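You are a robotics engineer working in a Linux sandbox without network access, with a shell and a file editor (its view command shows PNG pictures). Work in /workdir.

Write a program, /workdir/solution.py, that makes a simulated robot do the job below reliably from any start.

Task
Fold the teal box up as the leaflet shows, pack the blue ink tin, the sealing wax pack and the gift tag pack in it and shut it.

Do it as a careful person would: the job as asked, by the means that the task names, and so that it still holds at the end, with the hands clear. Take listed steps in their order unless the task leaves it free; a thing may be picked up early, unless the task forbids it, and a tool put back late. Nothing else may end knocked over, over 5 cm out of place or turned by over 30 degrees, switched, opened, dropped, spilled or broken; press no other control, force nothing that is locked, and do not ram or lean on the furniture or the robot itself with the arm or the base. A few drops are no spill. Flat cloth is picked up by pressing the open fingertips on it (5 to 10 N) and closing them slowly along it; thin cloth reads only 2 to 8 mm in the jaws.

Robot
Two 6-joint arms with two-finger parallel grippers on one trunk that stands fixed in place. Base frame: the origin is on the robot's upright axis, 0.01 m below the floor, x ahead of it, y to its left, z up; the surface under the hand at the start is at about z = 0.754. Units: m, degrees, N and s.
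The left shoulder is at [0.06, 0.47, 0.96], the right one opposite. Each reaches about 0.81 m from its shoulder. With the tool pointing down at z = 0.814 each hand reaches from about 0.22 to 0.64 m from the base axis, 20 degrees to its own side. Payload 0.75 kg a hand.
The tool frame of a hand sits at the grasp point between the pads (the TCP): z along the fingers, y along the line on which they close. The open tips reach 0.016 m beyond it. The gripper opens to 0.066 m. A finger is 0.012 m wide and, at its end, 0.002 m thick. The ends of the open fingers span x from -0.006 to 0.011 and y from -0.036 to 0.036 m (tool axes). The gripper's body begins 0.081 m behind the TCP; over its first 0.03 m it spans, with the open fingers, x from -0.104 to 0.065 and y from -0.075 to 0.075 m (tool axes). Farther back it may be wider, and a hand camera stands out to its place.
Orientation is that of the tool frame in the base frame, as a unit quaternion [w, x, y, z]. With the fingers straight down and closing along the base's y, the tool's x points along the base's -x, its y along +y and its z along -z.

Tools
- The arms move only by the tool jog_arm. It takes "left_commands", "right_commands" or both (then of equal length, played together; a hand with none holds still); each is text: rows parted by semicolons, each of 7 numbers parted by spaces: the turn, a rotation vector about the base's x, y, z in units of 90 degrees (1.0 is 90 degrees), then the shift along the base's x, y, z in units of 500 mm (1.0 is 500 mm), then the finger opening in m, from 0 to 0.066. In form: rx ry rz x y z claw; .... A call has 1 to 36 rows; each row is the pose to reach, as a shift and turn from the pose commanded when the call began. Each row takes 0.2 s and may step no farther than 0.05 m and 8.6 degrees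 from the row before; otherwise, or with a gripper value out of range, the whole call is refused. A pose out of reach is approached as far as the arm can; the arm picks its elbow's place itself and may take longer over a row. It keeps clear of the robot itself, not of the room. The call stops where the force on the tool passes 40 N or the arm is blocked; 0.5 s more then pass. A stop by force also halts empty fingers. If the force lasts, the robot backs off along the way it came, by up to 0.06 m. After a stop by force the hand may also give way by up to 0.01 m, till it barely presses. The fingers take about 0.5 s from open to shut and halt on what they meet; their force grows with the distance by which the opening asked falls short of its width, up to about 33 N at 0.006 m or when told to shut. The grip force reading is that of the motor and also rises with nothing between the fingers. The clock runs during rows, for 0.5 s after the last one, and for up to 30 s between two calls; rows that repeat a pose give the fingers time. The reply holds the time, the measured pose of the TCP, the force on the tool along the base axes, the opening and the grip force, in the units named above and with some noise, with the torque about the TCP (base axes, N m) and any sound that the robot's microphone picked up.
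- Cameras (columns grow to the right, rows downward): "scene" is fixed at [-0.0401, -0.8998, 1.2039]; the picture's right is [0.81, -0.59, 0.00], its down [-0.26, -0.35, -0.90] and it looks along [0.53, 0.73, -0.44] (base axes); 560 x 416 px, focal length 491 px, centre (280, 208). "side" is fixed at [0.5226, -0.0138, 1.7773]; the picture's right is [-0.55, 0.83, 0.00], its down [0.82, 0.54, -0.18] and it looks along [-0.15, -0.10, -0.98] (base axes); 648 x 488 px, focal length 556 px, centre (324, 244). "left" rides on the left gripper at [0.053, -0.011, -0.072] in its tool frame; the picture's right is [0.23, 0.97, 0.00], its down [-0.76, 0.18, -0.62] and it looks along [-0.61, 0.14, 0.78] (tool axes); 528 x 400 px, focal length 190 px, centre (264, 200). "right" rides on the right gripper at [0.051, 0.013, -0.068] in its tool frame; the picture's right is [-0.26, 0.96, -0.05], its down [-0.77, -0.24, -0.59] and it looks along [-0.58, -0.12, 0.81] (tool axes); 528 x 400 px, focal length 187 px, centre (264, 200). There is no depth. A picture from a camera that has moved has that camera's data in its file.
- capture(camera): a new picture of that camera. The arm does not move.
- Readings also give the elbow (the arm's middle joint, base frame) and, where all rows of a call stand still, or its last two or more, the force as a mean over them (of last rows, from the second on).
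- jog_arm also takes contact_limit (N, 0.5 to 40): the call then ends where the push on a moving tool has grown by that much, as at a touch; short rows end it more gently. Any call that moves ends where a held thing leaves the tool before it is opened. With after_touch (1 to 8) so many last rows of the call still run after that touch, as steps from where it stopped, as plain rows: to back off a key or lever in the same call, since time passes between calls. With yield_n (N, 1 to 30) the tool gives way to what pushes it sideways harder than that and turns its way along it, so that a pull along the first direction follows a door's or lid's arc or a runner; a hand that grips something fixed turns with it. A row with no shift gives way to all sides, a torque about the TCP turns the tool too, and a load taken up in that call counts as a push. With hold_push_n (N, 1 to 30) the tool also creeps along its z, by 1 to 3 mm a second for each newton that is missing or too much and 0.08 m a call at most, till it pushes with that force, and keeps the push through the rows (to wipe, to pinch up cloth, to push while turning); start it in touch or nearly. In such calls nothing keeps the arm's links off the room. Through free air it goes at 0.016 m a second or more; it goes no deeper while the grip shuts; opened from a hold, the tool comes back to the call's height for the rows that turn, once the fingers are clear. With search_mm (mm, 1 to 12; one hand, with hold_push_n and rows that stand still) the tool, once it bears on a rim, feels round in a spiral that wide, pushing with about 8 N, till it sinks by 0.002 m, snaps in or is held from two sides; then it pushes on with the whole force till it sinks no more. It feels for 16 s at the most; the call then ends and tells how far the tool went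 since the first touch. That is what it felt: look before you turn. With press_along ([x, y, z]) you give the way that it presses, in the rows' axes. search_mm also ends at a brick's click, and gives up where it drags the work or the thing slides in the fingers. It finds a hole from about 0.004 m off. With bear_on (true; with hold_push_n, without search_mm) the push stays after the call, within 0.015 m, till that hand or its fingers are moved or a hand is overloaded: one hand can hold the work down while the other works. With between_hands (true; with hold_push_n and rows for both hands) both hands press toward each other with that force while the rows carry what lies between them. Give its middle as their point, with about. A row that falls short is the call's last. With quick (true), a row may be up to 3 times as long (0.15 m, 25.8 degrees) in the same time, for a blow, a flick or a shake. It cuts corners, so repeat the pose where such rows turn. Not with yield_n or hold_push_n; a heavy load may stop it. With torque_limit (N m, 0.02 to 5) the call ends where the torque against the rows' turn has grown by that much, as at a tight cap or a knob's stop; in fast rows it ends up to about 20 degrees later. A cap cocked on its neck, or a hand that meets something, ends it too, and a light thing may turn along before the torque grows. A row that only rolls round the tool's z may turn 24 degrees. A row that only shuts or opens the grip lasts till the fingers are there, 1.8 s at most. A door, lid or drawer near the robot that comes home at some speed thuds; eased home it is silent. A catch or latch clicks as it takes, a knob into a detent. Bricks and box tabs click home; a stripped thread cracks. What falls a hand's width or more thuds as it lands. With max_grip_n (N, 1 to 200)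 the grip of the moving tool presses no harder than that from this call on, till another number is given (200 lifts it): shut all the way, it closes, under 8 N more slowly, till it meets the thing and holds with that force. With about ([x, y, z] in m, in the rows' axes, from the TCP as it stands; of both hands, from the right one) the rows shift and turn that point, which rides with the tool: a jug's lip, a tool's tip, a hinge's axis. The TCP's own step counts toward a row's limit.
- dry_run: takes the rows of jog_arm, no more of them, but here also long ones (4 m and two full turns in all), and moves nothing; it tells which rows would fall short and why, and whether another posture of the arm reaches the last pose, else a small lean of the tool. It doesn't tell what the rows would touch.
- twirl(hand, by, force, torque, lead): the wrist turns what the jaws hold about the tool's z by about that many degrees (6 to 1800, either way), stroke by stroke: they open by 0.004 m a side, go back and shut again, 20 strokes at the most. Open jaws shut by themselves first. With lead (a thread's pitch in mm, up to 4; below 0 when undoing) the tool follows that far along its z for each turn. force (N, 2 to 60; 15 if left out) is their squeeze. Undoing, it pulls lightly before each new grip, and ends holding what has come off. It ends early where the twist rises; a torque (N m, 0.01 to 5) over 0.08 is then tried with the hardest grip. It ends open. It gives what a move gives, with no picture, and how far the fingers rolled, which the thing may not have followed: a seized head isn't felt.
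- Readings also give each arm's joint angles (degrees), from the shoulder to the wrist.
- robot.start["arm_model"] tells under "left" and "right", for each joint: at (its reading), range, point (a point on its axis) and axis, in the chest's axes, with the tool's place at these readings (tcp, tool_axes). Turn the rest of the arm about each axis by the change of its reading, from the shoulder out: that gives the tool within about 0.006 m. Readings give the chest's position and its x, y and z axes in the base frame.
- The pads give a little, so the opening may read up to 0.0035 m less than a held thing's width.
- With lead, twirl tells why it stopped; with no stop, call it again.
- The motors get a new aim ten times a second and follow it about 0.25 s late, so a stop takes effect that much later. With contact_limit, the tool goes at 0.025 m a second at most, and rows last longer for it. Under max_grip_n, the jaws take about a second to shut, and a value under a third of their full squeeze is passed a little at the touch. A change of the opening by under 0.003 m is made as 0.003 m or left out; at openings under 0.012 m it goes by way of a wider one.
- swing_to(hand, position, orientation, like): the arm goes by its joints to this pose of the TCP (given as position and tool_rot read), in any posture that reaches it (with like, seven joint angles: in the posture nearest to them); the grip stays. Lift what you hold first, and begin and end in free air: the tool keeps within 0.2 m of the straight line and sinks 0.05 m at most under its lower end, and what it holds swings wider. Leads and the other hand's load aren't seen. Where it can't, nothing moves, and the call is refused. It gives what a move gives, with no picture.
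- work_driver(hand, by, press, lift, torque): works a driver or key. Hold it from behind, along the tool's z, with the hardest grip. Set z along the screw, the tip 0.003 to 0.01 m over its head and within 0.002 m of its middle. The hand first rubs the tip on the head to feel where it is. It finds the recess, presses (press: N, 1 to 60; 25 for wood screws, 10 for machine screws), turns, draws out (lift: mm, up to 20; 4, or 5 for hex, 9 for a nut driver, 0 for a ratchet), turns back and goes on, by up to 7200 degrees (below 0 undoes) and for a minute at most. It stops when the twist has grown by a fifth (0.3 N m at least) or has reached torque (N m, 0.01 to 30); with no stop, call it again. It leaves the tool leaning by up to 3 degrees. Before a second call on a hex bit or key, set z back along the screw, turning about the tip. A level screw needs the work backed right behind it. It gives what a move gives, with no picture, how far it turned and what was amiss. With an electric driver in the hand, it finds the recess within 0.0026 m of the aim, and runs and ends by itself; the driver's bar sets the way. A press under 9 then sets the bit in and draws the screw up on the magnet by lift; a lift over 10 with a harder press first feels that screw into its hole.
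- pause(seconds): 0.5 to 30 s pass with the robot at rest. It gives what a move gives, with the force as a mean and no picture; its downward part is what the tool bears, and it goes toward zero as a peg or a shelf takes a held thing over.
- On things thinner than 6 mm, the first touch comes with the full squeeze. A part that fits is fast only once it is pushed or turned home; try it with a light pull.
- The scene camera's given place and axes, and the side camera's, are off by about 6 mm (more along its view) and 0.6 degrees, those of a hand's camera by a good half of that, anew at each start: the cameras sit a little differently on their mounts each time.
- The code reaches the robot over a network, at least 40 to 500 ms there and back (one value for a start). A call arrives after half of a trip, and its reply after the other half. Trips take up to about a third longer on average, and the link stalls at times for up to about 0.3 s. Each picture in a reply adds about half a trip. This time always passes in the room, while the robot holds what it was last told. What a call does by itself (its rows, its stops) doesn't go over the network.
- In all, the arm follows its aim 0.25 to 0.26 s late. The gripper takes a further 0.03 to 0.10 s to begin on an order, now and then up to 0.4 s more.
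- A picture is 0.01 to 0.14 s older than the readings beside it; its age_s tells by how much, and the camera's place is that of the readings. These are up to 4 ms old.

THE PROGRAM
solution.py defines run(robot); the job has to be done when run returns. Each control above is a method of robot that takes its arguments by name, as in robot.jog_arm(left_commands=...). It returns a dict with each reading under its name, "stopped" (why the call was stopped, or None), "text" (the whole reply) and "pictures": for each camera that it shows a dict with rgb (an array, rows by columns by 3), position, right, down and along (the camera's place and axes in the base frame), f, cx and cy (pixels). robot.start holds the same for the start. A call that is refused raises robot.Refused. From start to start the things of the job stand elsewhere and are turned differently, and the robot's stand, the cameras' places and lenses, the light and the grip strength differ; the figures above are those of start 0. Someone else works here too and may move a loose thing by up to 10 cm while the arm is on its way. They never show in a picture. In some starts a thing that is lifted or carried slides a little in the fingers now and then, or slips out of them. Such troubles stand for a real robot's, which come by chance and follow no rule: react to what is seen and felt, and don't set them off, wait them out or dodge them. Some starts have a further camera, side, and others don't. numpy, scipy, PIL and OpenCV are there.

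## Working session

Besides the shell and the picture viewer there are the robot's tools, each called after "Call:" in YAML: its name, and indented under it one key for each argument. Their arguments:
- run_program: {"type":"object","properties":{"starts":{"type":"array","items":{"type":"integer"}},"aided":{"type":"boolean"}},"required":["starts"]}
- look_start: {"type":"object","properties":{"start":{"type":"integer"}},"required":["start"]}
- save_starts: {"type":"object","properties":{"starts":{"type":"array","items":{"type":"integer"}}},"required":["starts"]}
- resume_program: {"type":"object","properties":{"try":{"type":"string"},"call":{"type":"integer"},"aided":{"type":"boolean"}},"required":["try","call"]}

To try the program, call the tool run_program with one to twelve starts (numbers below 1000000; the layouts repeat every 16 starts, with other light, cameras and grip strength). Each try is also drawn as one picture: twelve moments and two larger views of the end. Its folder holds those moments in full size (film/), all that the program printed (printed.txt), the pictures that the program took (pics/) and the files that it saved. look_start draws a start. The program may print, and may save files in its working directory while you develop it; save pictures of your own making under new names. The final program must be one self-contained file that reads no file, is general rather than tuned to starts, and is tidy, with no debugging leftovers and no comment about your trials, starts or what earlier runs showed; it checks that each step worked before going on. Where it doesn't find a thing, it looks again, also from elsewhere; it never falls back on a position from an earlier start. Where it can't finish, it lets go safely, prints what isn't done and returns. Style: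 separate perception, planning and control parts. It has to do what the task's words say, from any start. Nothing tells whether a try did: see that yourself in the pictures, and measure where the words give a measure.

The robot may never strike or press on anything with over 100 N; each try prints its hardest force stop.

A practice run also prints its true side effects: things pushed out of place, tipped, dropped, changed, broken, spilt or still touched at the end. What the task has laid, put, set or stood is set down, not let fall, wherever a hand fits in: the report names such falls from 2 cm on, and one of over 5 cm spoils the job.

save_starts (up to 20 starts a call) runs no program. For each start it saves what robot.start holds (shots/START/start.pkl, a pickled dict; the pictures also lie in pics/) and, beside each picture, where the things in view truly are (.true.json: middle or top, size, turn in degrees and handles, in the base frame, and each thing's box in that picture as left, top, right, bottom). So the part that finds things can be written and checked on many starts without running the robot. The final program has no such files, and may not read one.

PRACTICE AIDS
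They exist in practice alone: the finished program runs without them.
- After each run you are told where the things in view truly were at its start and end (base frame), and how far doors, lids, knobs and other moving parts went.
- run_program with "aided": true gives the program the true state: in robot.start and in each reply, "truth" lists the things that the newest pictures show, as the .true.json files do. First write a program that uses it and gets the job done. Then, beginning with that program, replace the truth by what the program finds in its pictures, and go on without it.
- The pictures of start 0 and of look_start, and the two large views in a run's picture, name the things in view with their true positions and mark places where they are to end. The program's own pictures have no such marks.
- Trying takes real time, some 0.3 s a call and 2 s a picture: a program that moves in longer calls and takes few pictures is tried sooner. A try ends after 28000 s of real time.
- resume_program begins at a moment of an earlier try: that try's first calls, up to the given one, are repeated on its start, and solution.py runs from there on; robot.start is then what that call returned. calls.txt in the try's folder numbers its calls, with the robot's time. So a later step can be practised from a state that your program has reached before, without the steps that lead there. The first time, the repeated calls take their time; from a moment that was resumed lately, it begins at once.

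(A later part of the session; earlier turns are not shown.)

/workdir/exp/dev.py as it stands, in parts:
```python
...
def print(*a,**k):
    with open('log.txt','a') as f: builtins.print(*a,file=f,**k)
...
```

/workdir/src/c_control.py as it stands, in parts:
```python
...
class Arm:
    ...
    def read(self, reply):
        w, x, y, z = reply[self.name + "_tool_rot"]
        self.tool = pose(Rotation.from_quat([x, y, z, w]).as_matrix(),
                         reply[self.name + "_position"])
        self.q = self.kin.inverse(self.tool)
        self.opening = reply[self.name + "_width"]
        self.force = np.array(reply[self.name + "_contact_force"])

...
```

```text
truly, at the start (base frame, m): teal box middle [0.393, -0.114, 0.753], turned 177.0 degrees; blue ink tin middle [0.44, 0.197, 0.765], turned 164.0 degrees; teal box inside top [0.393, -0.116, 0.755], turned 177.0 degrees; sealing wax pack middle [0.513, 0.197, 0.765], turned -92.0 degrees; gift tag pack middle [0.596, 0.165, 0.764], turned -107.0 degrees; teal box right side middle [0.272, -0.108, 0.753], turned to 0.0 degrees (shut 90.0, open 0.0); teal box right back ear middle [0.267, -0.216, 0.753], turned to 0.0 degrees (shut 90.0, open 0.0); teal box back wall middle [0.388, -0.222, 0.753], turned to -0.0 degrees (shut 90.0, open 0.0); teal box right front ear middle [0.277, -0.001, 0.753], turned to -0.0 degrees (shut 90.0, open 0.0); teal box front wall middle [0.398, -0.006, 0.753], turned to -0.0 degrees (shut 90.0, open 0.0); teal box wall top middle [0.399, 0.024, 0.753], turned to -0.0 degrees (shut 90.0, open 0.0); teal box left side middle [0.513, -0.119, 0.753], turned to 0.0 degrees (shut 90.0, open 0.0); teal box inner wall middle [0.4, 0.054, 0.753], turned to -0.0 degrees (shut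 90.0, open 0.0); teal box left back ear middle [0.508, -0.227, 0.753], turned to 0.0 degrees (shut 90.0, open 0.0); teal box left front ear middle [0.518, -0.012, 0.753], turned to -0.0 degrees (shut 90.0, open 0.0); teal box lid middle [0.383, -0.325, 0.753], turned to 0.0 degrees (shut 90.0, open 0.0)
truly, at the end (base frame, m): teal box middle [0.37, -0.019, 0.753], turned -174.0 degrees; blue ink tin middle [0.33, -0.002, 0.764], turned -85.0 degrees; teal box inside top [0.37, -0.02, 0.755], turned -174.0 degrees; sealing wax pack middle [0.387, -0.069, 0.764], turned 7.0 degrees; gift tag pack middle [0.398, 0.003, 0.763], turned -84.0 degrees; teal box right back ear middle [0.314, -0.104, 0.78], turned to 89.5 degrees (shut 90.0, open 0.0); teal box back wall middle [0.379, -0.101, 0.78], turned to 87.6 degrees (shut 90.0, open 0.0); teal box wall top middle [0.362, 0.059, 0.806], turned to 88.4 degrees (shut 90.0, open 0.0); box leaflet middle [0.657, -0.285, 0.884], turned -97.0 degrees; picking tray middle [0.52, 0.174, 0.758], turned -106.0 degrees; teal box left back ear middle [0.443, -0.09, 0.78], turned to 89.5 degrees (shut 90.0, open 0.0); teal box front wall middle [0.361, 0.063, 0.78], turned to 89.5 degrees (shut 90.0, open 0.0); teal box right front ear middle [0.297, 0.053, 0.78], turned to 89.6 degrees (shut 90.0, open 0.0); teal box inner wall middle [0.362, 0.056, 0.78], turned to 90.9 degrees (shut 90.0, open 0.0); teal box lid flap middle [0.363, 0.051, 0.785], turned to 87.5 degrees (shut 90.0, open 0.0); teal box left front ear middle [0.426, 0.066, 0.78], turned to 89.6 degrees (shut 90.0, open 0.0)
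truly, parts that move: teal box right side turns from 90 (shut) to 0 (open) degrees: 0 at the start, 0 to 141.4 on the way, 89.7 at the end; teal box right back ear turns from 90 (shut) to 0 (open) degrees: 0 at the start, -13.8 to 154.5 on the way, 89.5 at the end; teal box back wall turns from 90 (shut) to 0 (open) degrees: -0 at the start, -2.4 to 90.5 on the way, 87.6 at the end; teal box right front ear turns from 90 (shut) to 0 (open) degrees: -0 at the start, -13.8 to 141.4 on the way, 89.6 at the end; teal box front wall turns from 90 (shut) to 0 (open) degrees: -0 at the start, -4 to 90.6 on the way, 89.5 at the end; teal box wall top turns from 90 (shut) to 0 (open) degrees: -0 at the start, -0.1 to 98.3 on the way, 88.4 at the end; teal box left side turns from 90 (shut) to 0 (open) degrees: 0 at the start, 0 to 146 on the way, 89.5 at the end; teal box inner wall turns from 90 (shut) to 0 (open) degrees: -0 at the start, -0 to 109.9 on the way, 90.9 at the end
shut the lid |  moved -2 1 -0 err 4 0 0.1
  801 met 0.80 moved -0 2 0 err 6 -1 -0.5 BW 89/88 lid 91/92 LF 90/88
MARK call 802 t 1773.7

start 95: the program ran to its end; ended at 1593 s after 793 calls; force stops 1, the hardest at 40 N; side effects: none; picture: runs/084_start95/film.png
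truly, at the start (base frame, m): teal box middle [0.361, -0.152, 0.754], turned 168.0 degrees; blue ink tin middle [0.455, 0.283, 0.765], turned 53.0 degrees; teal box inside top [0.361, -0.153, 0.755], turned 168.0 degrees; sealing wax pack middle [0.445, 0.186, 0.765], turned -13.0 degrees; gift tag pack middle [0.422, 0.103, 0.765], turned 16.0 degrees; picking tray middle [0.438, 0.206, 0.758], turned -8.0 degrees; teal box right side middle [0.244, -0.126, 0.754], turned to 0.0 degrees (shut 90.0, open 0.0); teal box front wall middle [0.384, -0.046, 0.754], turned to -0.0 degrees (shut 90.0, open 0.0); teal box right front ear middle [0.267, -0.021, 0.754], turned to -0.0 degrees (shut 90.0, open 0.0); teal box wall top middle [0.391, -0.017, 0.754], turned to -0.0 degrees (shut 90.0, open 0.0); teal box back wall middle [0.338, -0.258, 0.754], turned to -0.0 degrees (shut 90.0, open 0.0); teal box inner wall middle [0.397, 0.012, 0.754], turned to -0.0 degrees (shut 90.0, open 0.0); teal box right back ear middle [0.221, -0.231, 0.754], turned to 0.0 degrees (shut 90.0, open 0.0); teal box left side middle [0.479, -0.177, 0.754], turned to 0.0 degrees (shut 90.0, open 0.0); teal box left front ear middle [0.502, -0.072, 0.754], turned to -0.0 degrees (shut 90.0, open 0.0); teal box left back ear middle [0.456, -0.282, 0.754], turned to 0.0 degrees (shut 90.0, open 0.0)
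truly, at the end (base frame, m): teal box middle [0.344, -0.035, 0.754], turned 178.0 degrees; blue ink tin middle [0.309, -0.014, 0.764], turned -92.0 degrees; teal box inside top [0.344, -0.037, 0.755], turned 178.0 degrees; sealing wax pack middle [0.352, -0.087, 0.764], turned -3.0 degrees; gift tag pack middle [0.379, -0.015, 0.764], turned -92.0 degrees; picking tray middle [0.441, 0.202, 0.758], turned -7.0 degrees; box leaflet middle [0.604, -0.293, 0.885], turned -109.0 degrees; teal box back wall middle [0.342, -0.118, 0.78], turned to 87.9 degrees (shut 90.0, open 0.0); teal box left back ear middle [0.407, -0.115, 0.781], turned to 89.5 degrees (shut 90.0, open 0.0); teal box wall top middle [0.346, 0.043, 0.808], turned to 76.9 degrees (shut 90.0, open 0.0); teal box lid middle [0.344, -0.042, 0.807], turned to 92.2 degrees (shut 90.0, open 0.0); teal box right front ear middle [0.281, 0.045, 0.781], turned to 89.6 degrees (shut 90.0, open 0.0); teal box front wall middle [0.346, 0.047, 0.78], turned to 89.6 degrees (shut 90.0, open 0.0); teal box inner wall middle [0.346, 0.04, 0.782], turned to 102.1 degrees (shut 90.0, open 0.0); teal box lid flap middle [0.346, 0.035, 0.784], turned to 87.6 degrees (shut 90.0, open 0.0); teal box right lid wing middle [0.256, -0.036, 0.786], turned to 93.8 degrees (shut 90.0, open 0.0)
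truly, parts that move: teal box right side turns from 90 (shut) to 0 (open) degrees: 0 at the start, 0 to 140.8 on the way, 89.5 at the end; teal box front wall turns from 90 (shut) to 0 (open) degrees: -0 at the start, -1.5 to 91.4 on the way, 89.6 at the end; teal box right front ear turns from 90 (shut) to 0 (open) degrees: -0 at the start, -12.8 to 141.1 on the way, 89.6 at the end; teal box wall top turns from 90 (shut) to 0 (open) degrees: -0 at the start, -0.2 to 89.5 on the way, 76.9 at the end; teal box back wall turns from 90 (shut) to 0 (open) degrees: -0 at the start, -9.5 to 90.5 on the way, 87.9 at the end; teal box inner wall turns from 90 (shut) to 0 (open) degrees: -0 at the start, -0 to 121.8 on the way, 102.1 at the end; teal box right back ear turns from 90 (shut) to 0 (open) degrees: 0 at the start, -12.8 to 153.6 on the way, 90 at the end; teal box left side turns from 90 (shut) to 0 (open) degrees: 0 at the start, 0 to 142.7 on the way, 89.3 at the end
shut the lid | 1 -0 0 err 1 7 0.4
  791 met 0.84 moved -1 6 -0 err 1 4 0.4 WT 90/77 BW 89/88 lid 90/92 LF 90/88
MARK call 792 t 1589.6

start 96: the program ran to its end; ended at 1560 s after 743 calls; force stops 1, the hardest at 48 N; side effects: none; picture: runs/084_start96/film.png
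truly, at the start (base frame, m): teal box middle [0.377, -0.227, 0.756], turned 171.0 degrees; blue ink tin middle [0.506, 0.159, 0.768], turned 160.0 degrees; teal box inside top [0.377, -0.229, 0.757], turned 171.0 degrees; sealing wax pack middle [0.52, 0.08, 0.767], turned 17.0 degrees; gift tag pack middle [0.545, 0.0, 0.767], turned -176.0 degrees; teal box right side middle [0.258, -0.208, 0.756], turned to 0.0 degrees (shut 90.0, open 0.0); teal box back wall middle [0.361, -0.334, 0.756], turned to -0.0 degrees (shut 90.0, open 0.0); teal box right back ear middle [0.242, -0.315, 0.756], turned to 0.0 degrees (shut 90.0, open 0.0); teal box inner wall middle [0.403, -0.061, 0.756], turned to -0.0 degrees (shut 90.0, open 0.0); teal box front wall middle [0.394, -0.12, 0.756], turned to -0.0 degrees (shut 90.0, open 0.0); teal box right front ear middle [0.274, -0.102, 0.756], turned to -0.0 degrees (shut 90.0, open 0.0); picking tray middle [0.528, 0.086, 0.761], turned -163.0 degrees; teal box wall top middle [0.398, -0.09, 0.756], turned to -0.0 degrees (shut 90.0, open 0.0); teal box left side middle [0.496, -0.245, 0.756], turned to 0.0 degrees (shut 90.0, open 0.0); teal box left back ear middle [0.48, -0.352, 0.756], turned to 0.0 degrees (shut 90.0, open 0.0); teal box lid middle [0.345, -0.436, 0.756], turned to 0.0 degrees (shut 90.0, open 0.0)
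truly, at the end (base frame, m): teal box middle [0.368, -0.06, 0.756], turned -176.0 degrees; blue ink tin middle [0.333, -0.039, 0.767], turned 96.0 degrees; teal box inside top [0.368, -0.062, 0.757], turned -176.0 degrees; sealing wax pack middle [0.378, -0.112, 0.766], turned 4.0 degrees; gift tag pack middle [0.403, -0.042, 0.766], turned 95.0 degrees; teal box right back ear middle [0.309, -0.143, 0.783], turned to 89.5 degrees (shut 90.0, open 0.0); teal box back wall middle [0.374, -0.143, 0.783], turned to 87.6 degrees (shut 90.0, open 0.0); teal box left back ear middle [0.438, -0.134, 0.783], turned to 89.5 degrees (shut 90.0, open 0.0); box leaflet middle [0.649, -0.383, 0.887], turned -105.0 degrees; teal box lid middle [0.369, -0.068, 0.809], turned to 92.0 degrees (shut 90.0, open 0.0); teal box right lid wing middle [0.281, -0.07, 0.789], turned to 94.0 degrees (shut 90.0, open 0.0); teal box right side middle [0.274, -0.067, 0.783], turned to 89.9 degrees (shut 90.0, open 0.0); teal box wall top middle [0.363, 0.018, 0.809], turned to 85.1 degrees (shut 90.0, open 0.0); teal box left lid wing middle [0.456, -0.058, 0.789], turned to 94.0 degrees (shut 90.0, open 0.0); teal box front wall middle [0.362, 0.021, 0.783], turned to 89.5 degrees (shut 90.0, open 0.0)
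truly, parts that move: teal box right side turns from 90 (shut) to 0 (open) degrees: 0 at the start, 0 to 148.9 on the way, 89.9 at the end; teal box back wall turns from 90 (shut) to 0 (open) degrees: -0 at the start, -3.2 to 90.5 on the way, 87.6 at the end; teal box right back ear turns from 90 (shut) to 0 (open) degrees: 0 at the start, -37.5 to 153.3 on the way, 89.5 at the end; teal box inner wall turns from 90 (shut) to 0 (open) degrees: -0 at the start, -0 to 110.3 on the way, 94.1 at the end; teal box front wall turns from 90 (shut) to 0 (open) degrees: -0 at the start, -1.6 to 90.8 on the way, 89.5 at the end; teal box right front ear turns from 90 (shut) to 0 (open) degrees: -0 at the start, -37.6 to 142 on the way, 89.6 at the end; teal box wall top turns from 90 (shut) to 0 (open) degrees: -0 at the start, -0.2 to 98.1 on the way, 85.1 at the end; teal box left side turns from 90 (shut) to 0 (open) degrees: 0 at the start, 0 to 147.3 on the way, 89.8 at the end
shut the lid | 71 moved 1 2 -0 err 3 3 0.3
  741 met 0.80 moved -0 4 -0 err 2 2 0.7 BW 88/88 lid 92/92 LF 90/88
MARK call 742 t 1557.1

start 100: the program ran to its end; ended at 1443 s after 689 calls; force stops 0; side effects: none; picture: runs/084_start100/film.png
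truly, at the start (base frame, m): teal box middle [0.403, -0.13, 0.749], turned -171.0 degrees; blue ink tin middle [0.604, 0.186, 0.761], turned 173.0 degrees; teal box inside top [0.403, -0.132, 0.751], turned -171.0 degrees; sealing wax pack middle [0.493, 0.182, 0.761], turned -75.0 degrees; gift tag pack middle [0.409, 0.169, 0.761], turned -96.0 degrees; teal box right side middle [0.284, -0.149, 0.749], turned to 0.0 degrees (shut 90.0, open 0.0); teal box right front ear middle [0.267, -0.043, 0.749], turned to -0.0 degrees (shut 90.0, open 0.0); teal box front wall middle [0.386, -0.023, 0.749], turned to -0.0 degrees (shut 90.0, open 0.0); teal box wall top middle [0.381, 0.006, 0.749], turned to -0.0 degrees (shut 90.0, open 0.0); teal box inner wall middle [0.376, 0.035, 0.749], turned to -0.0 degrees (shut 90.0, open 0.0); teal box right back ear middle [0.301, -0.255, 0.749], turned to 0.0 degrees (shut 90.0, open 0.0); teal box back wall middle [0.42, -0.237, 0.749], turned to -0.0 degrees (shut 90.0, open 0.0); teal box left side middle [0.522, -0.111, 0.749], turned to 0.0 degrees (shut 90.0, open 0.0); teal box left front ear middle [0.505, -0.005, 0.749], turned to -0.0 degrees (shut 90.0, open 0.0); teal box left back ear middle [0.539, -0.217, 0.749], turned to 0.0 degrees (shut 90.0, open 0.0); picking tray middle [0.514, 0.173, 0.754], turned -92.0 degrees
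truly, at the end (base frame, m): teal box middle [0.381, -0.017, 0.749], turned -166.0 degrees; blue ink tin middle [0.343, -0.012, 0.76], turned 104.0 degrees; sealing wax pack middle [0.401, -0.065, 0.759], turned 17.0 degrees; gift tag pack middle [0.413, 0.012, 0.759], turned -75.0 degrees; teal box right back ear middle [0.338, -0.109, 0.776], turned to 89.5 degrees (shut 90.0, open 0.0); teal box back wall middle [0.402, -0.097, 0.776], turned to 87.6 degrees (shut 90.0, open 0.0); teal box wall top middle [0.362, 0.059, 0.802], turned to 89.3 degrees (shut 90.0, open 0.0); picking tray middle [0.513, 0.172, 0.754], turned -92.0 degrees; teal box front wall middle [0.362, 0.063, 0.776], turned to 89.5 degrees (shut 90.0, open 0.0); teal box left front ear middle [0.425, 0.075, 0.776], turned to 89.6 degrees (shut 90.0, open 0.0); teal box inner wall middle [0.363, 0.056, 0.776], turned to 89.9 degrees (shut 90.0, open 0.0); teal box lid flap middle [0.364, 0.051, 0.78], turned to 87.5 degrees (shut 90.0, open 0.0); teal box right lid wing middle [0.297, -0.042, 0.782], turned to 93.4 degrees (shut 90.0, open 0.0); teal box right front ear middle [0.299, 0.044, 0.776], turned to 89.6 degrees (shut 90.0, open 0.0); teal box left back ear middle [0.463, -0.077, 0.776], turned to 89.5 degrees (shut 90.0, open 0.0); teal box right side middle [0.29, -0.04, 0.776], turned to 89.6 degrees (shut 90.0, open 0.0)
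truly, parts that move: teal box right side turns from 90 (shut) to 0 (open) degrees: 0 at the start, 0 to 146 on the way, 89.6 at the end; teal box right front ear turns from 90 (shut) to 0 (open) degrees: -0 at the start, -28 to 141.2 on the way, 89.6 at the end; teal box front wall turns from 90 (shut) to 0 (open) degrees: -0 at the start, -2 to 90.5 on the way, 89.5 at the end; teal box wall top turns from 90 (shut) to 0 (open) degrees: -0 at the start, -0.1 to 98.1 on the way, 89.3 at the end; teal box inner wall turns from 90 (shut) to 0 (open) degrees: -0 at the start, -0 to 109.5 on the way, 89.9 at the end; teal box right back ear turns from 90 (shut) to 0 (open) degrees: 0 at the start, -28 to 152.6 on the way, 89.5 at the end; teal box back wall turns from 90 (shut) to 0 (open) degrees: -0 at the start, -3.2 to 90.5 on the way, 87.6 at the end; teal box left side turns from 90 (shut) to 0 (open) degrees: 0 at the start, 0 to 146.8 on the way, 89.7 at the end
shut the lid | moved 1 3 -1 err -2 3 0.1
  687 met 0.78 moved -0 4 -0 err -3 -0 0.5 BW 89/88 lid 91/92 LF 90/88
MARK call 688 t 1440.6

start 107: the program ran to its end; ended at 2416 s after 1140 calls; force stops 1, the hardest at 48 N; side effects: none; picture: runs/084_start107/film.png
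truly, at the start (base frame, m): teal box middle [0.323, -0.219, 0.74], turned -178.0 degrees; blue ink tin middle [0.389, 0.219, 0.752], turned -14.0 degrees; teal box inside top [0.323, -0.221, 0.742], turned -178.0 degrees; sealing wax pack middle [0.378, 0.134, 0.752], turned 149.0 degrees; gift tag pack middle [0.356, 0.044, 0.752], turned 42.0 degrees; teal box left side middle [0.443, -0.216, 0.74], turned to 0.0 degrees (shut 90.0, open 0.0); teal box front wall middle [0.319, -0.111, 0.74], turned to -0.0 degrees (shut 90.0, open 0.0); teal box left front ear middle [0.44, -0.108, 0.74], turned to -0.0 degrees (shut 90.0, open 0.0); teal box wall top middle [0.318, -0.081, 0.74], turned to -0.0 degrees (shut 90.0, open 0.0); teal box back wall middle [0.326, -0.328, 0.74], turned to -0.0 degrees (shut 90.0, open 0.0); teal box left back ear middle [0.447, -0.323, 0.74], turned to 0.0 degrees (shut 90.0, open 0.0); teal box inner wall middle [0.318, -0.052, 0.74], turned to -0.0 degrees (shut 90.0, open 0.0); teal box right side middle [0.202, -0.223, 0.74], turned to 0.0 degrees (shut 90.0, open 0.0); box leaflet middle [0.573, -0.361, 0.872], turned -87.0 degrees; teal box right front ear middle [0.199, -0.116, 0.74], turned to -0.0 degrees (shut 90.0, open 0.0); picking tray middle [0.378, 0.134, 0.745], turned 179.0 degrees
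truly, at the end (base frame, m): teal box middle [0.288, -0.121, 0.74], turned -180.0 degrees; blue ink tin middle [0.256, -0.096, 0.751], turned 88.0 degrees; teal box inside top [0.288, -0.123, 0.742], turned -180.0 degrees; sealing wax pack middle [0.29, -0.164, 0.751], turned -178.0 degrees; gift tag pack middle [0.321, -0.096, 0.751], turned 92.0 degrees; teal box lid flap middle [0.289, -0.396, 0.835], turned to 47.2 degrees (shut 90.0, open 0.0); teal box left lid wing middle [0.377, -0.316, 0.797], turned to 94.9 degrees (shut 90.0, open 0.0); teal box lid middle [0.289, -0.323, 0.778], turned to 26.4 degrees (shut 90.0, open 0.0); teal box right lid wing middle [0.196, -0.317, 0.797], turned to 81.5 degrees (shut 90.0, open 0.0); teal box left back ear middle [0.354, -0.199, 0.767], turned to 89.8 degrees (shut 90.0, open 0.0); teal box back wall middle [0.289, -0.229, 0.741], turned to 1.6 degrees (shut 90.0, open 0.0); teal box right back ear middle [0.224, -0.199, 0.767], turned to 90.0 degrees (shut 90.0, open 0.0); box leaflet middle [0.615, -0.364, 0.872], turned -88.0 degrees; teal box left side middle [0.383, -0.121, 0.767], turned to 89.6 degrees (shut 90.0, open 0.0); picking tray middle [0.378, 0.134, 0.745], turned 179.0 degrees; teal box right side middle [0.194, -0.121, 0.767], turned to 89.5 degrees (shut 90.0, open 0.0)
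truly, parts that move: teal box left side turns from 90 (shut) to 0 (open) degrees: 0 at the start, 0 to 144.3 on the way, 89.6 at the end; teal box front wall turns from 90 (shut) to 0 (open) degrees: -0 at the start, -3.3 to 91 on the way, 89.7 at the end; teal box left front ear turns from 90 (shut) to 0 (open) degrees: -0 at the start, -22.3 to 141.9 on the way, 89.6 at the end; teal box wall top turns from 90 (shut) to 0 (open) degrees: -0 at the start, -0.2 to 89.3 on the way, 75.8 at the end; teal box back wall turns from 90 (shut) to 0 (open) degrees: -0 at the start, -1.9 to 90.5 on the way, 1.6 at the end; teal box left back ear turns from 90 (shut) to 0 (open) degrees: 0 at the start, -22.3 to 151.8 on the way, 89.8 at the end; teal box inner wall turns from 90 (shut) to 0 (open) degrees: -0 at the start, -0 to 115.3 on the way, 103.2 at the end; teal box right side turns from 90 (shut) to 0 (open) degrees: 0 at the start, 0 to 140.7 on the way, 89.5 at the end
shut the lid | t 0.31 moved 7 3 -1 err -5 -167 -1.9 WT 90/76 BW 43/2 lid 63/26 LF 63/47 nwing 101/82

FAILED the box can't be made out

start 116: the program ran to its end; ended at 1476 s after 722 calls; force stops 0; side effects: none; picture: runs/084_start116/film.png
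truly, at the start (base frame, m): teal box middle [0.403, -0.13, 0.749], turned -171.0 degrees; blue ink tin middle [0.604, 0.186, 0.761], turned 173.0 degrees; teal box inside top [0.403, -0.132, 0.751], turned -171.0 degrees; sealing wax pack middle [0.493, 0.182, 0.761], turned -75.0 degrees; gift tag pack middle [0.409, 0.169, 0.761], turned -96.0 degrees; teal box right front ear middle [0.267, -0.043, 0.749], turned to -0.0 degrees (shut 90.0, open 0.0); teal box right side middle [0.284, -0.149, 0.749], turned to 0.0 degrees (shut 90.0, open 0.0); teal box front wall middle [0.386, -0.023, 0.749], turned to -0.0 degrees (shut 90.0, open 0.0); teal box wall top middle [0.381, 0.006, 0.749], turned to -0.0 degrees (shut 90.0, open 0.0); teal box inner wall middle [0.376, 0.035, 0.749], turned to -0.0 degrees (shut 90.0, open 0.0); teal box right back ear middle [0.301, -0.256, 0.749], turned to 0.0 degrees (shut 90.0, open 0.0); picking tray middle [0.514, 0.172, 0.754], turned -92.0 degrees; teal box back wall middle [0.42, -0.237, 0.749], turned to -0.0 degrees (shut 90.0, open 0.0); teal box left front ear middle [0.505, -0.005, 0.749], turned to -0.0 degrees (shut 90.0, open 0.0); teal box left side middle [0.522, -0.111, 0.749], turned to 0.0 degrees (shut 90.0, open 0.0); teal box right lid wing middle [0.329, -0.36, 0.749], turned to 0.0 degrees (shut 90.0, open 0.0)
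truly, at the end (base frame, m): teal box middle [0.381, -0.016, 0.749], turned -166.0 degrees; blue ink tin middle [0.344, -0.006, 0.76], turned 104.0 degrees; teal box inside top [0.381, -0.017, 0.751], turned -166.0 degrees; sealing wax pack middle [0.402, -0.063, 0.759], turned 14.0 degrees; gift tag pack middle [0.412, 0.015, 0.759], turned -76.0 degrees; teal box right back ear middle [0.337, -0.107, 0.776], turned to 89.5 degrees (shut 90.0, open 0.0); teal box back wall middle [0.401, -0.096, 0.776], turned to 87.6 degrees (shut 90.0, open 0.0); teal box wall top middle [0.362, 0.061, 0.802], turned to 85.0 degrees (shut 90.0, open 0.0); picking tray middle [0.512, 0.172, 0.754], turned -92.0 degrees; teal box front wall middle [0.361, 0.064, 0.776], turned to 89.5 degrees (shut 90.0, open 0.0); teal box left front ear middle [0.425, 0.076, 0.776], turned to 89.6 degrees (shut 90.0, open 0.0); teal box inner wall middle [0.363, 0.057, 0.777], turned to 94.2 degrees (shut 90.0, open 0.0); teal box lid flap middle [0.364, 0.053, 0.78], turned to 87.5 degrees (shut 90.0, open 0.0); teal box right lid wing middle [0.296, -0.04, 0.782], turned to 92.6 degrees (shut 90.0, open 0.0); teal box right front ear middle [0.299, 0.045, 0.776], turned to 89.6 degrees (shut 90.0, open 0.0); teal box left back ear middle [0.463, -0.076, 0.776], turned to 89.5 degrees (shut 90.0, open 0.0)
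truly, parts that move: teal box right front ear turns from 90 (shut) to 0 (open) degrees: -0 at the start, -29.1 to 141.2 on the way, 89.6 at the end; teal box right side turns from 90 (shut) to 0 (open) degrees: 0 at the start, 0 to 145.3 on the way, 89.8 at the end; teal box front wall turns from 90 (shut) to 0 (open) degrees: -0 at the start, -3.3 to 90.5 on the way, 89.5 at the end; teal box wall top turns from 90 (shut) to 0 (open) degrees: -0 at the start, -0.1 to 97.3 on the way, 85 at the end; teal box inner wall turns from 90 (shut) to 0 (open) degrees: -0 at the start, -0 to 110.4 on the way, 94.2 at the end; teal box right back ear turns from 90 (shut) to 0 (open) degrees: 0 at the start, -29 to 153.9 on the way, 89.5 at the end; teal box back wall turns from 90 (shut) to 0 (open) degrees: -0 at the start, -3.3 to 90.5 on the way, 87.6 at the end; teal box left front ear turns from 90 (shut) to 0 (open) degrees: -0 at the start, -27.8 to 141.5 on the way, 89.6 at the end
shut the lid | moved 2 2 -1 err -0 0 -0.6
  720 met 0.59 moved 2 6 -1 err -0 -1 0.1 BW 89/88 lid 93/92 LF 90/88
MARK call 721 t 1473.5
```

```bash
cd /workdir; ./sum 084 | sed 's/fb:0|//; s/|fbe.*|sfw/|sfw/'; grep -H FORCED runs/084*/log.txt | sed 's/runs.084_//; s/.log.txt://' | tr '\n' ';'; echo; W=170 ./seg 084 107 'shut the' | cut -c1-200
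```

```text
084_start87 s:11+1s !2|sfw:1|lfw:3+1s !2|bw:1|lw:11+3s|lf:3 !1|sboif:1|pbit:1+1s|pswp:1+1s !1|pgtp:1+1s !1|sl:1 L5 => ok 1997.1
084_start88 s:13+3s !2|sfw:1|lfw:4+2s !1|bw:1|lw:11+2s L6 !4|lf:5+1s|sboif:1|pbit:1|pswp:1+1s|pgtp:1+1s|sl:1 L6 => ok 2011.7
084_start89 s:14+3s L-17 !7|sfw:1|lfw:3+1s !1|bw:1|lw:10+3s !2|lf:4|sboif:1+1s|pbit:1|pswp:1|pgtp:1|sl:1 L6 => ok 1718.9
084_start90 s:12+1s L-4 !1|sfw:1+1s|lfw:2+1s !2|bw:2|lw:11+2s|lf:4+1s|sboif:1+1s|pbit:1+1s|pswp:1+1s|pgtp:1+1s|sl:1+1s L6 => ok 1686.3
084_start92 s:10+7s L-66 !1|sfw:1+1s|lfw:3+1s L0|bw:1+1s|lw:10+3s !2|lf:4|sboif:1+1s|pbit:1+1s|pswp:1+1s|pgtp:1|sl:1+1s L6 => ok 1865.5
084_start93 s:12+5s L-63 !2|sfw:1|lfw:4+2s|bw:1|lw:12+5s|lf:4 !1|sboif:1|pbit:1|pswp:1|pgtp:1|sl:1 L7 => ok 1971.7
084_start94 s:11+3s L5|sfw:1|lfw:2+2s !2|bw:1|lw:12+3s !1|lf:4+1s !1|sboif:1+1s|pbit:1|pswp:1+1s|pgtp:1|sl:1 L7 => ok 1773.7
084_start95 s:12+2s L-3 !1|sfw:1|lfw:2+2s|bw:1|lw:12+4s L7 !1|lf:4+1s|sboif:1+1s|pbit:1|pswp:1+1s|pgtp:1|sl:1 L6 => ok 1589.6
084_start96 s:10+3s L6 !1|sfw:1|lfw:3+1s !3|bw:1|lw:10+2s L7 !2|lf:3 !1|sboif:1|pbit:1|pswp:1+1s|pgtp:1 L3|sl:1 L7 => ok 1557.1
084_start100 s:10+2s !2|sfw:1|lfw:1|bw:1|lw:11+2s L7 !2|lf:3 !1|sboif:1|pbit:1 !1|pswp:1+1s|pgtp:1|sl:1 L7 => ok 1440.6
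084_start107 s:14+6s L-40 !1|sfw:1|lfw:3+2s L5|bw:1|lw:14+5s L4 !1|lf:6+2s|sboif:1|pbit:1+1s|pswp:1+1s|pgtp:1|sl:3+3s L7 !1 => the box can't be made out 2011.2
084_start116 s:12+2s !2|sfw:1|lfw:2 !1|bw:1|lw:10+2s !1|lf:3 !1|sboif:0+2s|pbit:1|pswp:1+1s|pgtp:1|sl:1 L7 => ok 1473.5
start100   FORCED STOP -9;start107   FORCED STOP 4;start116   FORCED STOP 8;start87   FORCED STOP 8;start88   FORCED STOP 2;start89   FORCED STOP 10;start90   FORCED STOP 9;start92   FORCED STOP 4;start93   FORCED STOP 8;start94   FORCED STOP 2;start95   FORCED STOP 8;start96   FORCED STOP 8;
== shut the lid: [r0 7 -> 280 -100 0] [r12 25] 955 glimpse 0.77 moved 0 0 0 err -3 0 0.1 WT 90/76 IW 90/103
 962 met 0.58 moved -1 0 -1 err -3 0 -0.1 WT 90/76 IW 90/103 nwing 102/84
 [r0 7] 964 glimpse 0.62 moved -2 3 1 err -4 3 0.4 nwing 102/84
 ! 972 stopped in row 18 (right hand): the force on the tool passed its limit at 48 N 
 982 met 0.67 moved -4 -7 0 err -4 -1 0.4 WT 90/76 IW 90/103 BW 43/18 lid 5/46 LF 45/57 nwing 102/81
 [r0 7] 984 glimpse 0.62 moved -2 -2 -1 err -6 -3 -0.6 BW 46/18 lid 5/46 LF 45/57 nwing 102/81
 1011 met 0.36 moved -1 -42 1 err -4 -10 0.6 WT 90/76 IW 90/103 BW 30/5 lid -7/28 LF 45/47
 1015 met 0.39 moved -1 -43 1 err -4 -11 0.5 WT 90/76 IW 90/103 BW 29/5 lid -6/28 LF 45/47 nwing 102/81
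 1029 met 0.32 moved 0 -32 0 err -4 -1 -0.2 WT 90/76 BW 23/5 lid -2/28 LF 44/47 nwing 102/81
 1033 met 0.50 moved 0 0 0 err -4 0 0.3 WT 90/76 IW 90/103 BW 44/5 lid 26/28 LF 22/47 nwing 102/81
 [r0 21 -> 285 -100 -5] [r8 25] 1035 glimpse 0.86 moved 1 -1 0 err -3 -1 0.4 WT 90/76 IW 90/103 BW 44/5
 1042 met 0.18 moved -13 -14 -11 err -17 -12 -12.1 WT 90/76 IW 90/103 BW 39/5 lid 22/28 LF 22/47 nwing 102/81
 1046 met 0.21 moved -6 -38 -7 err -10 -36 -7.4 WT 90/76 IW 90/103 BW 38/5 lid 22/28 LF 22/47 nwing 102/81
 1061 met 0.26 moved 1 -2 0 err -4 0 -0.9 WT 90/76 BW 38/5 lid 22/28 LF 22/47 nwing 102/81
 1065 met 0.50 moved -1 0 1 err -5 0 0.2 WT 90/76 IW 90/103 BW 43/5 lid 27/28 LF 22/47 nwing 102/81
 [r0 19] 1067 glimpse 0.04 moved 9 -213 -13 err 4 -213 -12.9 WT 90/76 IW 90/103 BW 43/0 LF 22/47 nwing 102/82
 1071 met 0.58 moved 2 -1 -1 err -3 -2 -1.0 WT 90/76 IW 90/103 BW 21/1 lid -3/27 LF 45/47 nwing 102/82
 [r0 7 -> 285 -100 -0] [r8 25] 1079 met 0.71 moved 0 2 0 err -4 0 0.1 WT 90/76 IW 90/103 BW 21/2 nwing 102/82
 [r0 7] 1081 glimpse 0.23 moved 11 31 0 err 7 31 0.0 BW 21/2 lid -3/28 nwing 102/82
 1085 met 0.28 moved -1 -98 0 err -5 -98 -0.1 WT 90/76 IW 90/103 BW 38/2 lid 20/28 LF 20/47 nwing 102/82
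 1089 met 0.63 moved 0 -1 0 err -4 -1 -0.0 WT 90/76 IW 90/103 BW 27/2 lid -8/28 LF 45/47 nwing 101/82
 [r0 7] 1117 met 0.30 moved -1 -120 1 err -5 -98 0.2 WT 90/76 IW 90/103 BW 38/2 lid 28/26 LF 20/47
 1121 met 0.35 moved -1 -56 1 err -5 -33 0.7 WT 90/76 IW 90/103 BW 30/2 lid -8/26 LF 45/47 nwing 101/82
 1135 met 0.13 moved -7 -192 0 err -11 -169 -0.8 WT 90/76 BW 45/2 lid 69/26 LF 57/47 nwing 101/82
 1139 met 0.31 moved 7 3 -1 err -5 -167 -1.9 WT 90/76 BW 43/2 lid 63/26 LF 63/47 nwing 101/82

FAILED the box can't be made out
```

```bash
cd /workdir && W=150 ./seg 084 107 "wings|flap|stand" | sed 's/WT 90.[0-9]* \?//; s/IW 90.[0-9]* \?//; s/ BACK//' | grep -v glimpse | cut -c1-130 | tail -42; grep -c "heard: click" runs/084*/log.txt | tr '\n' ' '; for f in runs/08[34]*/log.txt; do python3 - $f <<'E'
import sys,re
t=open(sys.argv[1]).read(); s=[x for x in t.split('== ') if x.startswith("fold the lid's wings")][0]
print(sys.argv[1][5:-8],*[' '.join(re.findall(r' met [^\n]*'+w+r' (\S+)',s)[-3:])+' |' for w in('fwing','nwing')])
E
done
```

```text
 585 met 0.72 moved 0 0 0 err -4 -2 0.2 fwing 2/6
 596 met 0.78 moved -6 1 -2 err -5 -1 0.5 fwing 8/12
 607 met 0.74 moved -8 2 -2 err -4 -2 0.3 fwing 19/20
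 618 met 0.78 moved -10 3 -2 err -4 -2 0.4 fwing 28/28
 627 met 0.80 moved -8 3 -1 err -4 -1 0.3 fwing 53/54
 636 met 0.78 moved -16 5 -3 err -4 -2 0.4 fwing 59/58
 645 met 0.82 moved -1 2 0 err -4 -2 0.3
 655 met 0.78 moved -3 1 -1 err -4 -1 0.2 fwing 96/95
 664 met 0.84 moved -1 1 -1 err -4 0 -0.1
 675 met 0.85 moved -1 1 0 err -5 1 0.4 nwing -1/0
 686 met 0.84 moved 0 1 1 err -4 1 0.1 nwing 13/16
 697 met 0.85 moved 5 2 1 err -5 1 0.2 nwing 24/26
 706 met 0.81 moved -2 4 3 err -3 0 -0.0
 ! 710 stopped in row 12 (right hand): the held thing left the tool
 717 met 0.80 moved 16 3 1 err -4 1 0.3 nwing 34/35
 726 met 0.81 moved -2 1 0 err -4 1 0.3
 735 met 0.83 moved 4 1 1 err -4 1 0.1 nwing 54/54
 744 met 0.87 moved 11 3 3 err -3 1 -0.2 nwing 60/60
 753 met 0.78 moved -1 0 0 err -4 1 0.3
 763 met 0.12 moved 50 -9 19 err 21 -37 -9.1 nwing 105/90
 767 met 0.85 moved 19 2 28 err -2 -13 -0.2 nwing 103/84
MARK call 768 t 1606.3
 777 met 0.77 moved 0 0 1 err -3 2 0.1 nwing 103/84
 787 met 0.70 moved -2 -4 0 BW 39/41 lid -1/0 LF 0/0 nwing 103/84
 796 met 0.70 moved -1 1 1 err -4 0 0.6 nwing 103/84
 807 met 0.82 moved 0 2 0 err -4 1 0.2 LF -3/0 nwing 103/84
 818 met 0.73 moved -1 0 0 err -6 2 0.6 LF 4/8 nwing 103/84
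 829 met 0.69 moved 2 13 0 err -4 2 0.2 LF 14/18 nwing 103/84
 840 met 0.70 moved 2 14 0 err -3 2 -0.1 LF 24/26 nwing 103/84
 849 met 0.68 moved -3 9 1 err -2 2 -0.2 LF 46/46 nwing 103/84
MARK call 850 t 1785.5
 858 met 0.65 moved 1 -2 -1 err -2 0 -0.2 BW 37/37 lid -1/0 LF 49/46 nwing 102/84
MARK call 859 t 1805.7
runs/084_start100/log.txt:1 runs/084_start107/log.txt:1 runs/084_start116/log.txt:1 runs/084_start87/log.txt:1 runs/084_start88/log.txt:0 runs/084_start89/log.txt:0 runs/084_start90/log.txt:1 runs/084_start92/log.txt:1 runs/084_start93/log.txt:0 runs/084_start94/log.txt:1 runs/084_start95/log.txt:1 runs/084_start96/log.txt:1 083_start76 46/47 64/63 96/96 | 31/32 56/55 94/94 |
083_start77 48/47 63/62 89/89 | 81/90 92/90 91/90 |
083_start78 38/37 59/59 94/95 | 52/51 64/63 95/93 |
083_start79 37/36 57/58 96/96 | 35/35 57/56 96/95 |
083_start80 52/52 63/60 94/94 | 55/54 61/60 93/93 |
083_start81 47/48 63/63 95/95 | 34/34 56/54 94/92 |
083_start82 49/50 62/62 95/95 | 55/55 62/61 95/95 |
083_start83 34/33 58/57 97/96 | 35/37 56/56 98/96 |
083_start84 53/53 62/60 95/95 | 50/50 64/62 94/94 |
083_start85 51/51 62/60 96/96 | 37/37 57/57 95/94 |
083_start86 36/37 58/57 95/95 | 55/54 61/60 94/93 |
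083_start91 50/50 62/60 95/95 | 55/55 60/60 93/92 |
084_start100 52/52 61/60 95/95 | 35/36 56/56 95/94 |
084_start107 53/54 59/58 96/95 | 60/60 105/90 103/84 |
084_start116 37/38 58/58 92/92 | 38/38 58/57 94/93 |
084_start87 51/52 63/61 95/95 | 34/35 57/56 94/94 |
084_start88 35/34 57/56 92/92 | 53/53 61/61 95/94 |
084_start89 34/34 59/59 97/96 | 34/36 56/57 97/96 |
084_start90 50/51 62/61 96/95 | 33/34 58/57 93/93 |
084_start92 49/51 62/63 94/94 | 52/52 64/63 94/94 |
084_start93 45/43 60/60 95/95 | 55/54 59/59 91/90 |
084_start94 53/53 62/60 96/96 | 56/55 74/73 96/95 |
084_start95 38/38 58/58 95/95 | 44/44 61/60 95/94 |
084_start96 51/51 61/61 95/94 | 37/37 57/57 95/94 |
```

```bash
cd /workdir && sed -n '/^def fit_edges/,/^def seek_pack/p' src/d_perception.py
```

```text
def fit_edges(views, model, spread, reaches):
    """The parameters that lay a model's edges on those in the pictures.

    model(x) returns the solid, and may set the views' poses. spread is how far each parameter is
    likely to be from zero. Also returns, for each view, the share of the edges that were met.
    """
    x = np.zeros(len(spread))
    for reach in reaches:
        solid = model(x)
        matches = [view.match(solid, reach) for view in views]
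        found = np.concatenate([match[3] for match in matches])
        miss = edge_misses(views, solid, matches)
        slopes = np.array([edge_misses(views, model(x + 0.01 * step), matches) - miss
                           for step in np.diag(spread)]) / 0.01
        change = np.zeros(len(x))
        for _ in range(10):
            weighted = slopes * 0.1 * found / ((reach / 5) ** 2 + (miss + change @ slopes) ** 2)
            change = -np.linalg.solve(weighted @ slopes.T + np.eye(len(x)),
                                      weighted @ miss + x / spread)
        x = x + change * spread
    met = found & (np.abs(edge_misses(views, model(x), matches)) < 1.5)
    ends = np.cumsum([len(match[0]) for match in matches])[:-1]
    return x, np.array([part.sum() / (len(part) + 5) for part in np.split(met, ends)])


def edge_misses(views, solid, matches):
    return np.concatenate([((view.project(solid.points[index]) - pixels) * normals).sum(1)
                           for view, (index, pixels, normals, _) in zip(views, matches)])


def climb(score, steps, halvings):
    """The parameters with the best score near zero, by ever finer steps in each."""
    x, best = np.zeros(len(steps)), score(np.zeros(len(steps)))
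    for k in range(halvings + 1):
        moves = np.vstack([np.diag(steps), -np.diag(steps)]) / 2 ** k
        for _ in range(12):
            last = best
            for move in moves:
                value = score(x + move)
                if value > best:
                    x, best = x + move, value
            if best == last:
                break
    return x


class Grid:
    """The table as a picture from above: rows along x, columns along y."""

    STEP, CORNER, SHAPE = 0.004, vec(0.05, -0.8), (200, 375)

    @classmethod
    def points(cls, z):
        xy = np.indices(cls.SHAPE).transpose(1, 2, 0) * cls.STEP + cls.CORNER
        return np.dstack([xy, np.full(cls.SHAPE, z)])

    @classmethod
    def of(cls, view, image, z):
        points = cls.points(z)
        image = np.where(view.hidden, np.nan, image).astype(np.float32)
        return sample(image, np.where(view.ahead(points)[..., None], view.project(points), -9))

    @classmethod
    def cells(cls, points):
        cell = np.round((points[..., :2] - cls.CORNER) / cls.STEP).astype(int)
        return tuple(np.moveaxis(np.clip(cell, 0, np.subtract(cls.SHAPE, 1)), -1, 0))

    @classmethod
    def tops(cls, solid):
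        """The z of the highest part of the solid over each cell; 0 beside it."""
        tops = np.zeros(cls.SHAPE, np.float32)
        cells, z = np.int32(cls.cells(solid.points)).T[:, ::-1], solid.points[:, 2]
        terraces = [(top, part[z[part] > top - 0.03]) for part in solid.parts
                    for top in np.arange(z[part].max(), z[part].min() - MM, -0.03)]
        for top, part in sorted(terraces, key=lambda terrace: terrace[0]):
            cv2.fillConvexPoly(tops, cv2.convexHull(cells[part]), top)
        return tops

    @classmethod
    def distances(cls, mask):
        """How far each cell is from the marked ones; negative among them."""
        outside, inside = (cv2.distanceTransform(np.uint8(m), cv2.DIST_L2, 5).clip(0.5, 999)
                           for m in (~mask, mask))
        return (outside - inside) * cls.STEP


def disc(radius):
    return cv2.getStructuringElement(cv2.MORPH_ELLIPSE, (2 * radius + 1,) * 2)


def quantile(maps, share):
    """For each cell, over those maps that show it."""
    ordered = np.sort(maps, 0)
    rank = np.ceil((np.isfinite(ordered).sum(0) - 1).clip(0) * share - 0.49).astype(int)
    return np.take_along_axis(ordered, rank[None], 0)[0]


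def spot(evidence, thing, yaws, band):
    """The thing, moved to where the evidence best fills a band (cells) inside its outline."""
    points, best, found = Grid.points(thing.frame[2, 3]), 0.55, None
    evidence = np.clip(np.nan_to_num(evidence), -1, 1).astype(np.float32)
    size = int(np.linalg.norm(thing.points - thing.frame[:3, 3], axis=1).max() / Grid.STEP) + 5
    for yaw in yaws:
        inside = np.float32(Grid.tops(thing.moved(level_pose(*points[size, size], yaw))) > 0)
        inside = inside[:2 * size + 1, :2 * size + 1]
        on = inside - cv2.erode(inside, np.ones((3, 3)), iterations=band)
        off = cv2.dilate(inside, disc(4)) - on
        fit = cv2.filter2D(evidence, -1, on / on.sum() - off / off.sum(),
                           borderType=cv2.BORDER_REPLICATE)
        if fit.max() > best:
            best = fit.max()
            found = thing.moved(level_pose(*points.reshape(-1, 3)[fit.argmax()], yaw))
    return found


def spot_box(views, box):
    maps = [np.clip((Grid.of(view, view.teal, box.frame[2, 3]) - 0.15) / 0.08, -1, 1)
            for view in views]
    return spot(np.nansum(maps, 0), box, range(-75, 76, 3), 99)


class Eye:
    """The camera on one hand."""

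    SPREAD = np.r_[[2] * 6, [0.005] * 3, [0.006] * 2, [0.006] * 3]

    def __init__(self, arm, picture):
        self.arm = arm
        self.given = inverse(arm.tool) @ camera_pose(picture)
        self.offset, self.twist = np.zeros(3), np.zeros(3)     # by which the given mount is off
        self.table, self.card = 0.0, 0.3                      # their tealness in this camera

    def mount(self):
        return TIP @ pose(rot(self.twist)) @ shift(self.offset - TIP[:3, 3]) @ self.given

    def view(self, picture, hidden=()):
        view = View(picture)
        view.eye, view.opening = self, self.arm.opening
        view.q = self.arm.kin.inverse(view.pose @ inverse(self.given))
        return self.prepare(view, hidden)

    def prepare(self, view, hidden=()):
        """Make the view show the box: mask the robot's own parts, and these hidden solids."""
        view.pose, view.hidden = self.mount(), np.zeros_like(view.hidden)
        view.hide(FINGERS.at(view.opening))
        self.locate(view)
        for solid in (SHELF, *hidden):
            view.hide(solid)
        view.seek(view.teal, self.table, self.card)
        return view

    def locate(self, view):
        view.pose = self.arm.true_tool(view.q) @ self.mount()

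    def find_fingers(self, views):
        """Correct the mount by where the open fingers stand in the pictures."""
        view, fingers = views[0], FINGER_ENDS.at(views[0].opening)
        light = np.percentile([v.rgb.mean(2) for v in views], 70, axis=0)
        view.pose = self.given
        on = view.paint(fingers) > 0
        ends = fingers.points[fingers.points[:, 2] > -0.008]
        near = view.paint(Solid(ends, None, [np.arange(len(ends))]))
        view.hidden = cv2.dilate(near, np.ones((31, 31), np.uint8)) == 0
        view.seek(light, np.percentile(light[~on & ~view.hidden], 40), np.median(light[on]))

        def model(x):
            return fingers.placed(shift(-x))
        self.offset = fit_edges([view], model, vec(5, 5, 5) * MM, (10, 6, 4, 2, 2))[0]

    def learn_colours(self, views, box):
        kernel, card, table = np.ones((9, 9), np.uint8), [], []
        for view in views:
            mask = view.paint(box)
            rim = cv2.dilate(mask, kernel, iterations=2) > cv2.dilate(mask, kernel)
            card += [view.teal[(cv2.erode(mask, kernel) > 0) & ~view.hidden]]
            table += [view.teal[rim & ~view.hidden]]
        self.card, self.table = np.median(np.concatenate(card)), np.median(np.concatenate(table))


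def calibrate(eyes, views, rough):
    """Fit both arms' errors and the flat blank's place to pictures of it from many postures."""
    def model(x):
        for eye, errors in zip(eyes, x[4:].reshape(len(eyes), -1)):
            eye.arm.calibration, eye.twist = errors[:11], errors[11:]
        for view in views:
            view.eye.locate(view)
        return rough.moved(rough.frame @ level_pose(*x[:4]))

    for eye in eyes:
        eye.find_fingers([view for view in views if view.eye is eye])
    for view in views:
        view.eye.prepare(view)
    rough = slide_to_fit(views[::3], rough)
    for eye in eyes:
        eye.learn_colours([view for view in views if view.eye is eye], rough)
    for view in views:
        view.eye.prepare(view)
    spread = np.r_[0.03, 0.03, 0.01, 5, np.tile(Eye.SPREAD, len(eyes))]
    x, met = fit_edges(views, model, spread, (30, 22, 15, 10, 6, 3, 2, 2))
    box = model(x)
    for eye in eyes:
        eye.learn_colours([view for view in views if view.eye is eye], box)
    return box, met


def slide_to_fit(views, box):
    def moved(x):
        return box.moved(box.frame @ level_pose(x[0], x[1], 0, x[2]))
    return moved(climb(lambda x: overlap(views, moved(x)), (0.016, 0.016, 6), 3))


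def overlap(views, solid):
    return sum(view.overlap(solid) for view in views)


def sweep(name, low, high):
    return [{name: angle} for angle in np.arange(low, high + 1, 3)]


def track(views, box, guesses, anywhere=False):
    """The box as these pictures show it, and the share of its edges that were met.

    Each guess gives angles for the creases that may have changed much.
    """
    def refold(box):
        return max(map(box.folded, guesses), key=partial(overlap, views))

    def refine(box):
        def model(x):
            angles = {name: box.angles[name] + change for name, change in zip(names, x[3:])}
            return Box(box.frame @ level_pose(x[0], x[1], 0, x[2]), {**box.angles, **angles},
                       box.on_back)
        x, met = fit_edges(views, model, np.r_[0.01, 0.01, 3, unsure], (8, 5, 3, 2))
        return model(x), met.mean()

    loose = [PANELS[name].parent for name in guesses[0]] + ["back wall"] * int(box.can_roll)
    names = [name for name in box.angles
             if name in guesses[0] or name in loose or PANELS[name].parent in guesses[0]]
    unsure = [7 if name in guesses[0] else 3 for name in names]
    firsts = [box, slide_to_fit(views, box), anywhere and spot_box(views, box),
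              box.can_roll and box.lying(not box.on_back)]
    return max((refine(refold(slide_to_fit(views, refold(first)))) for first in firsts if first),
               key=lambda fit: fit[1])


def seek_pack(view, name):
```

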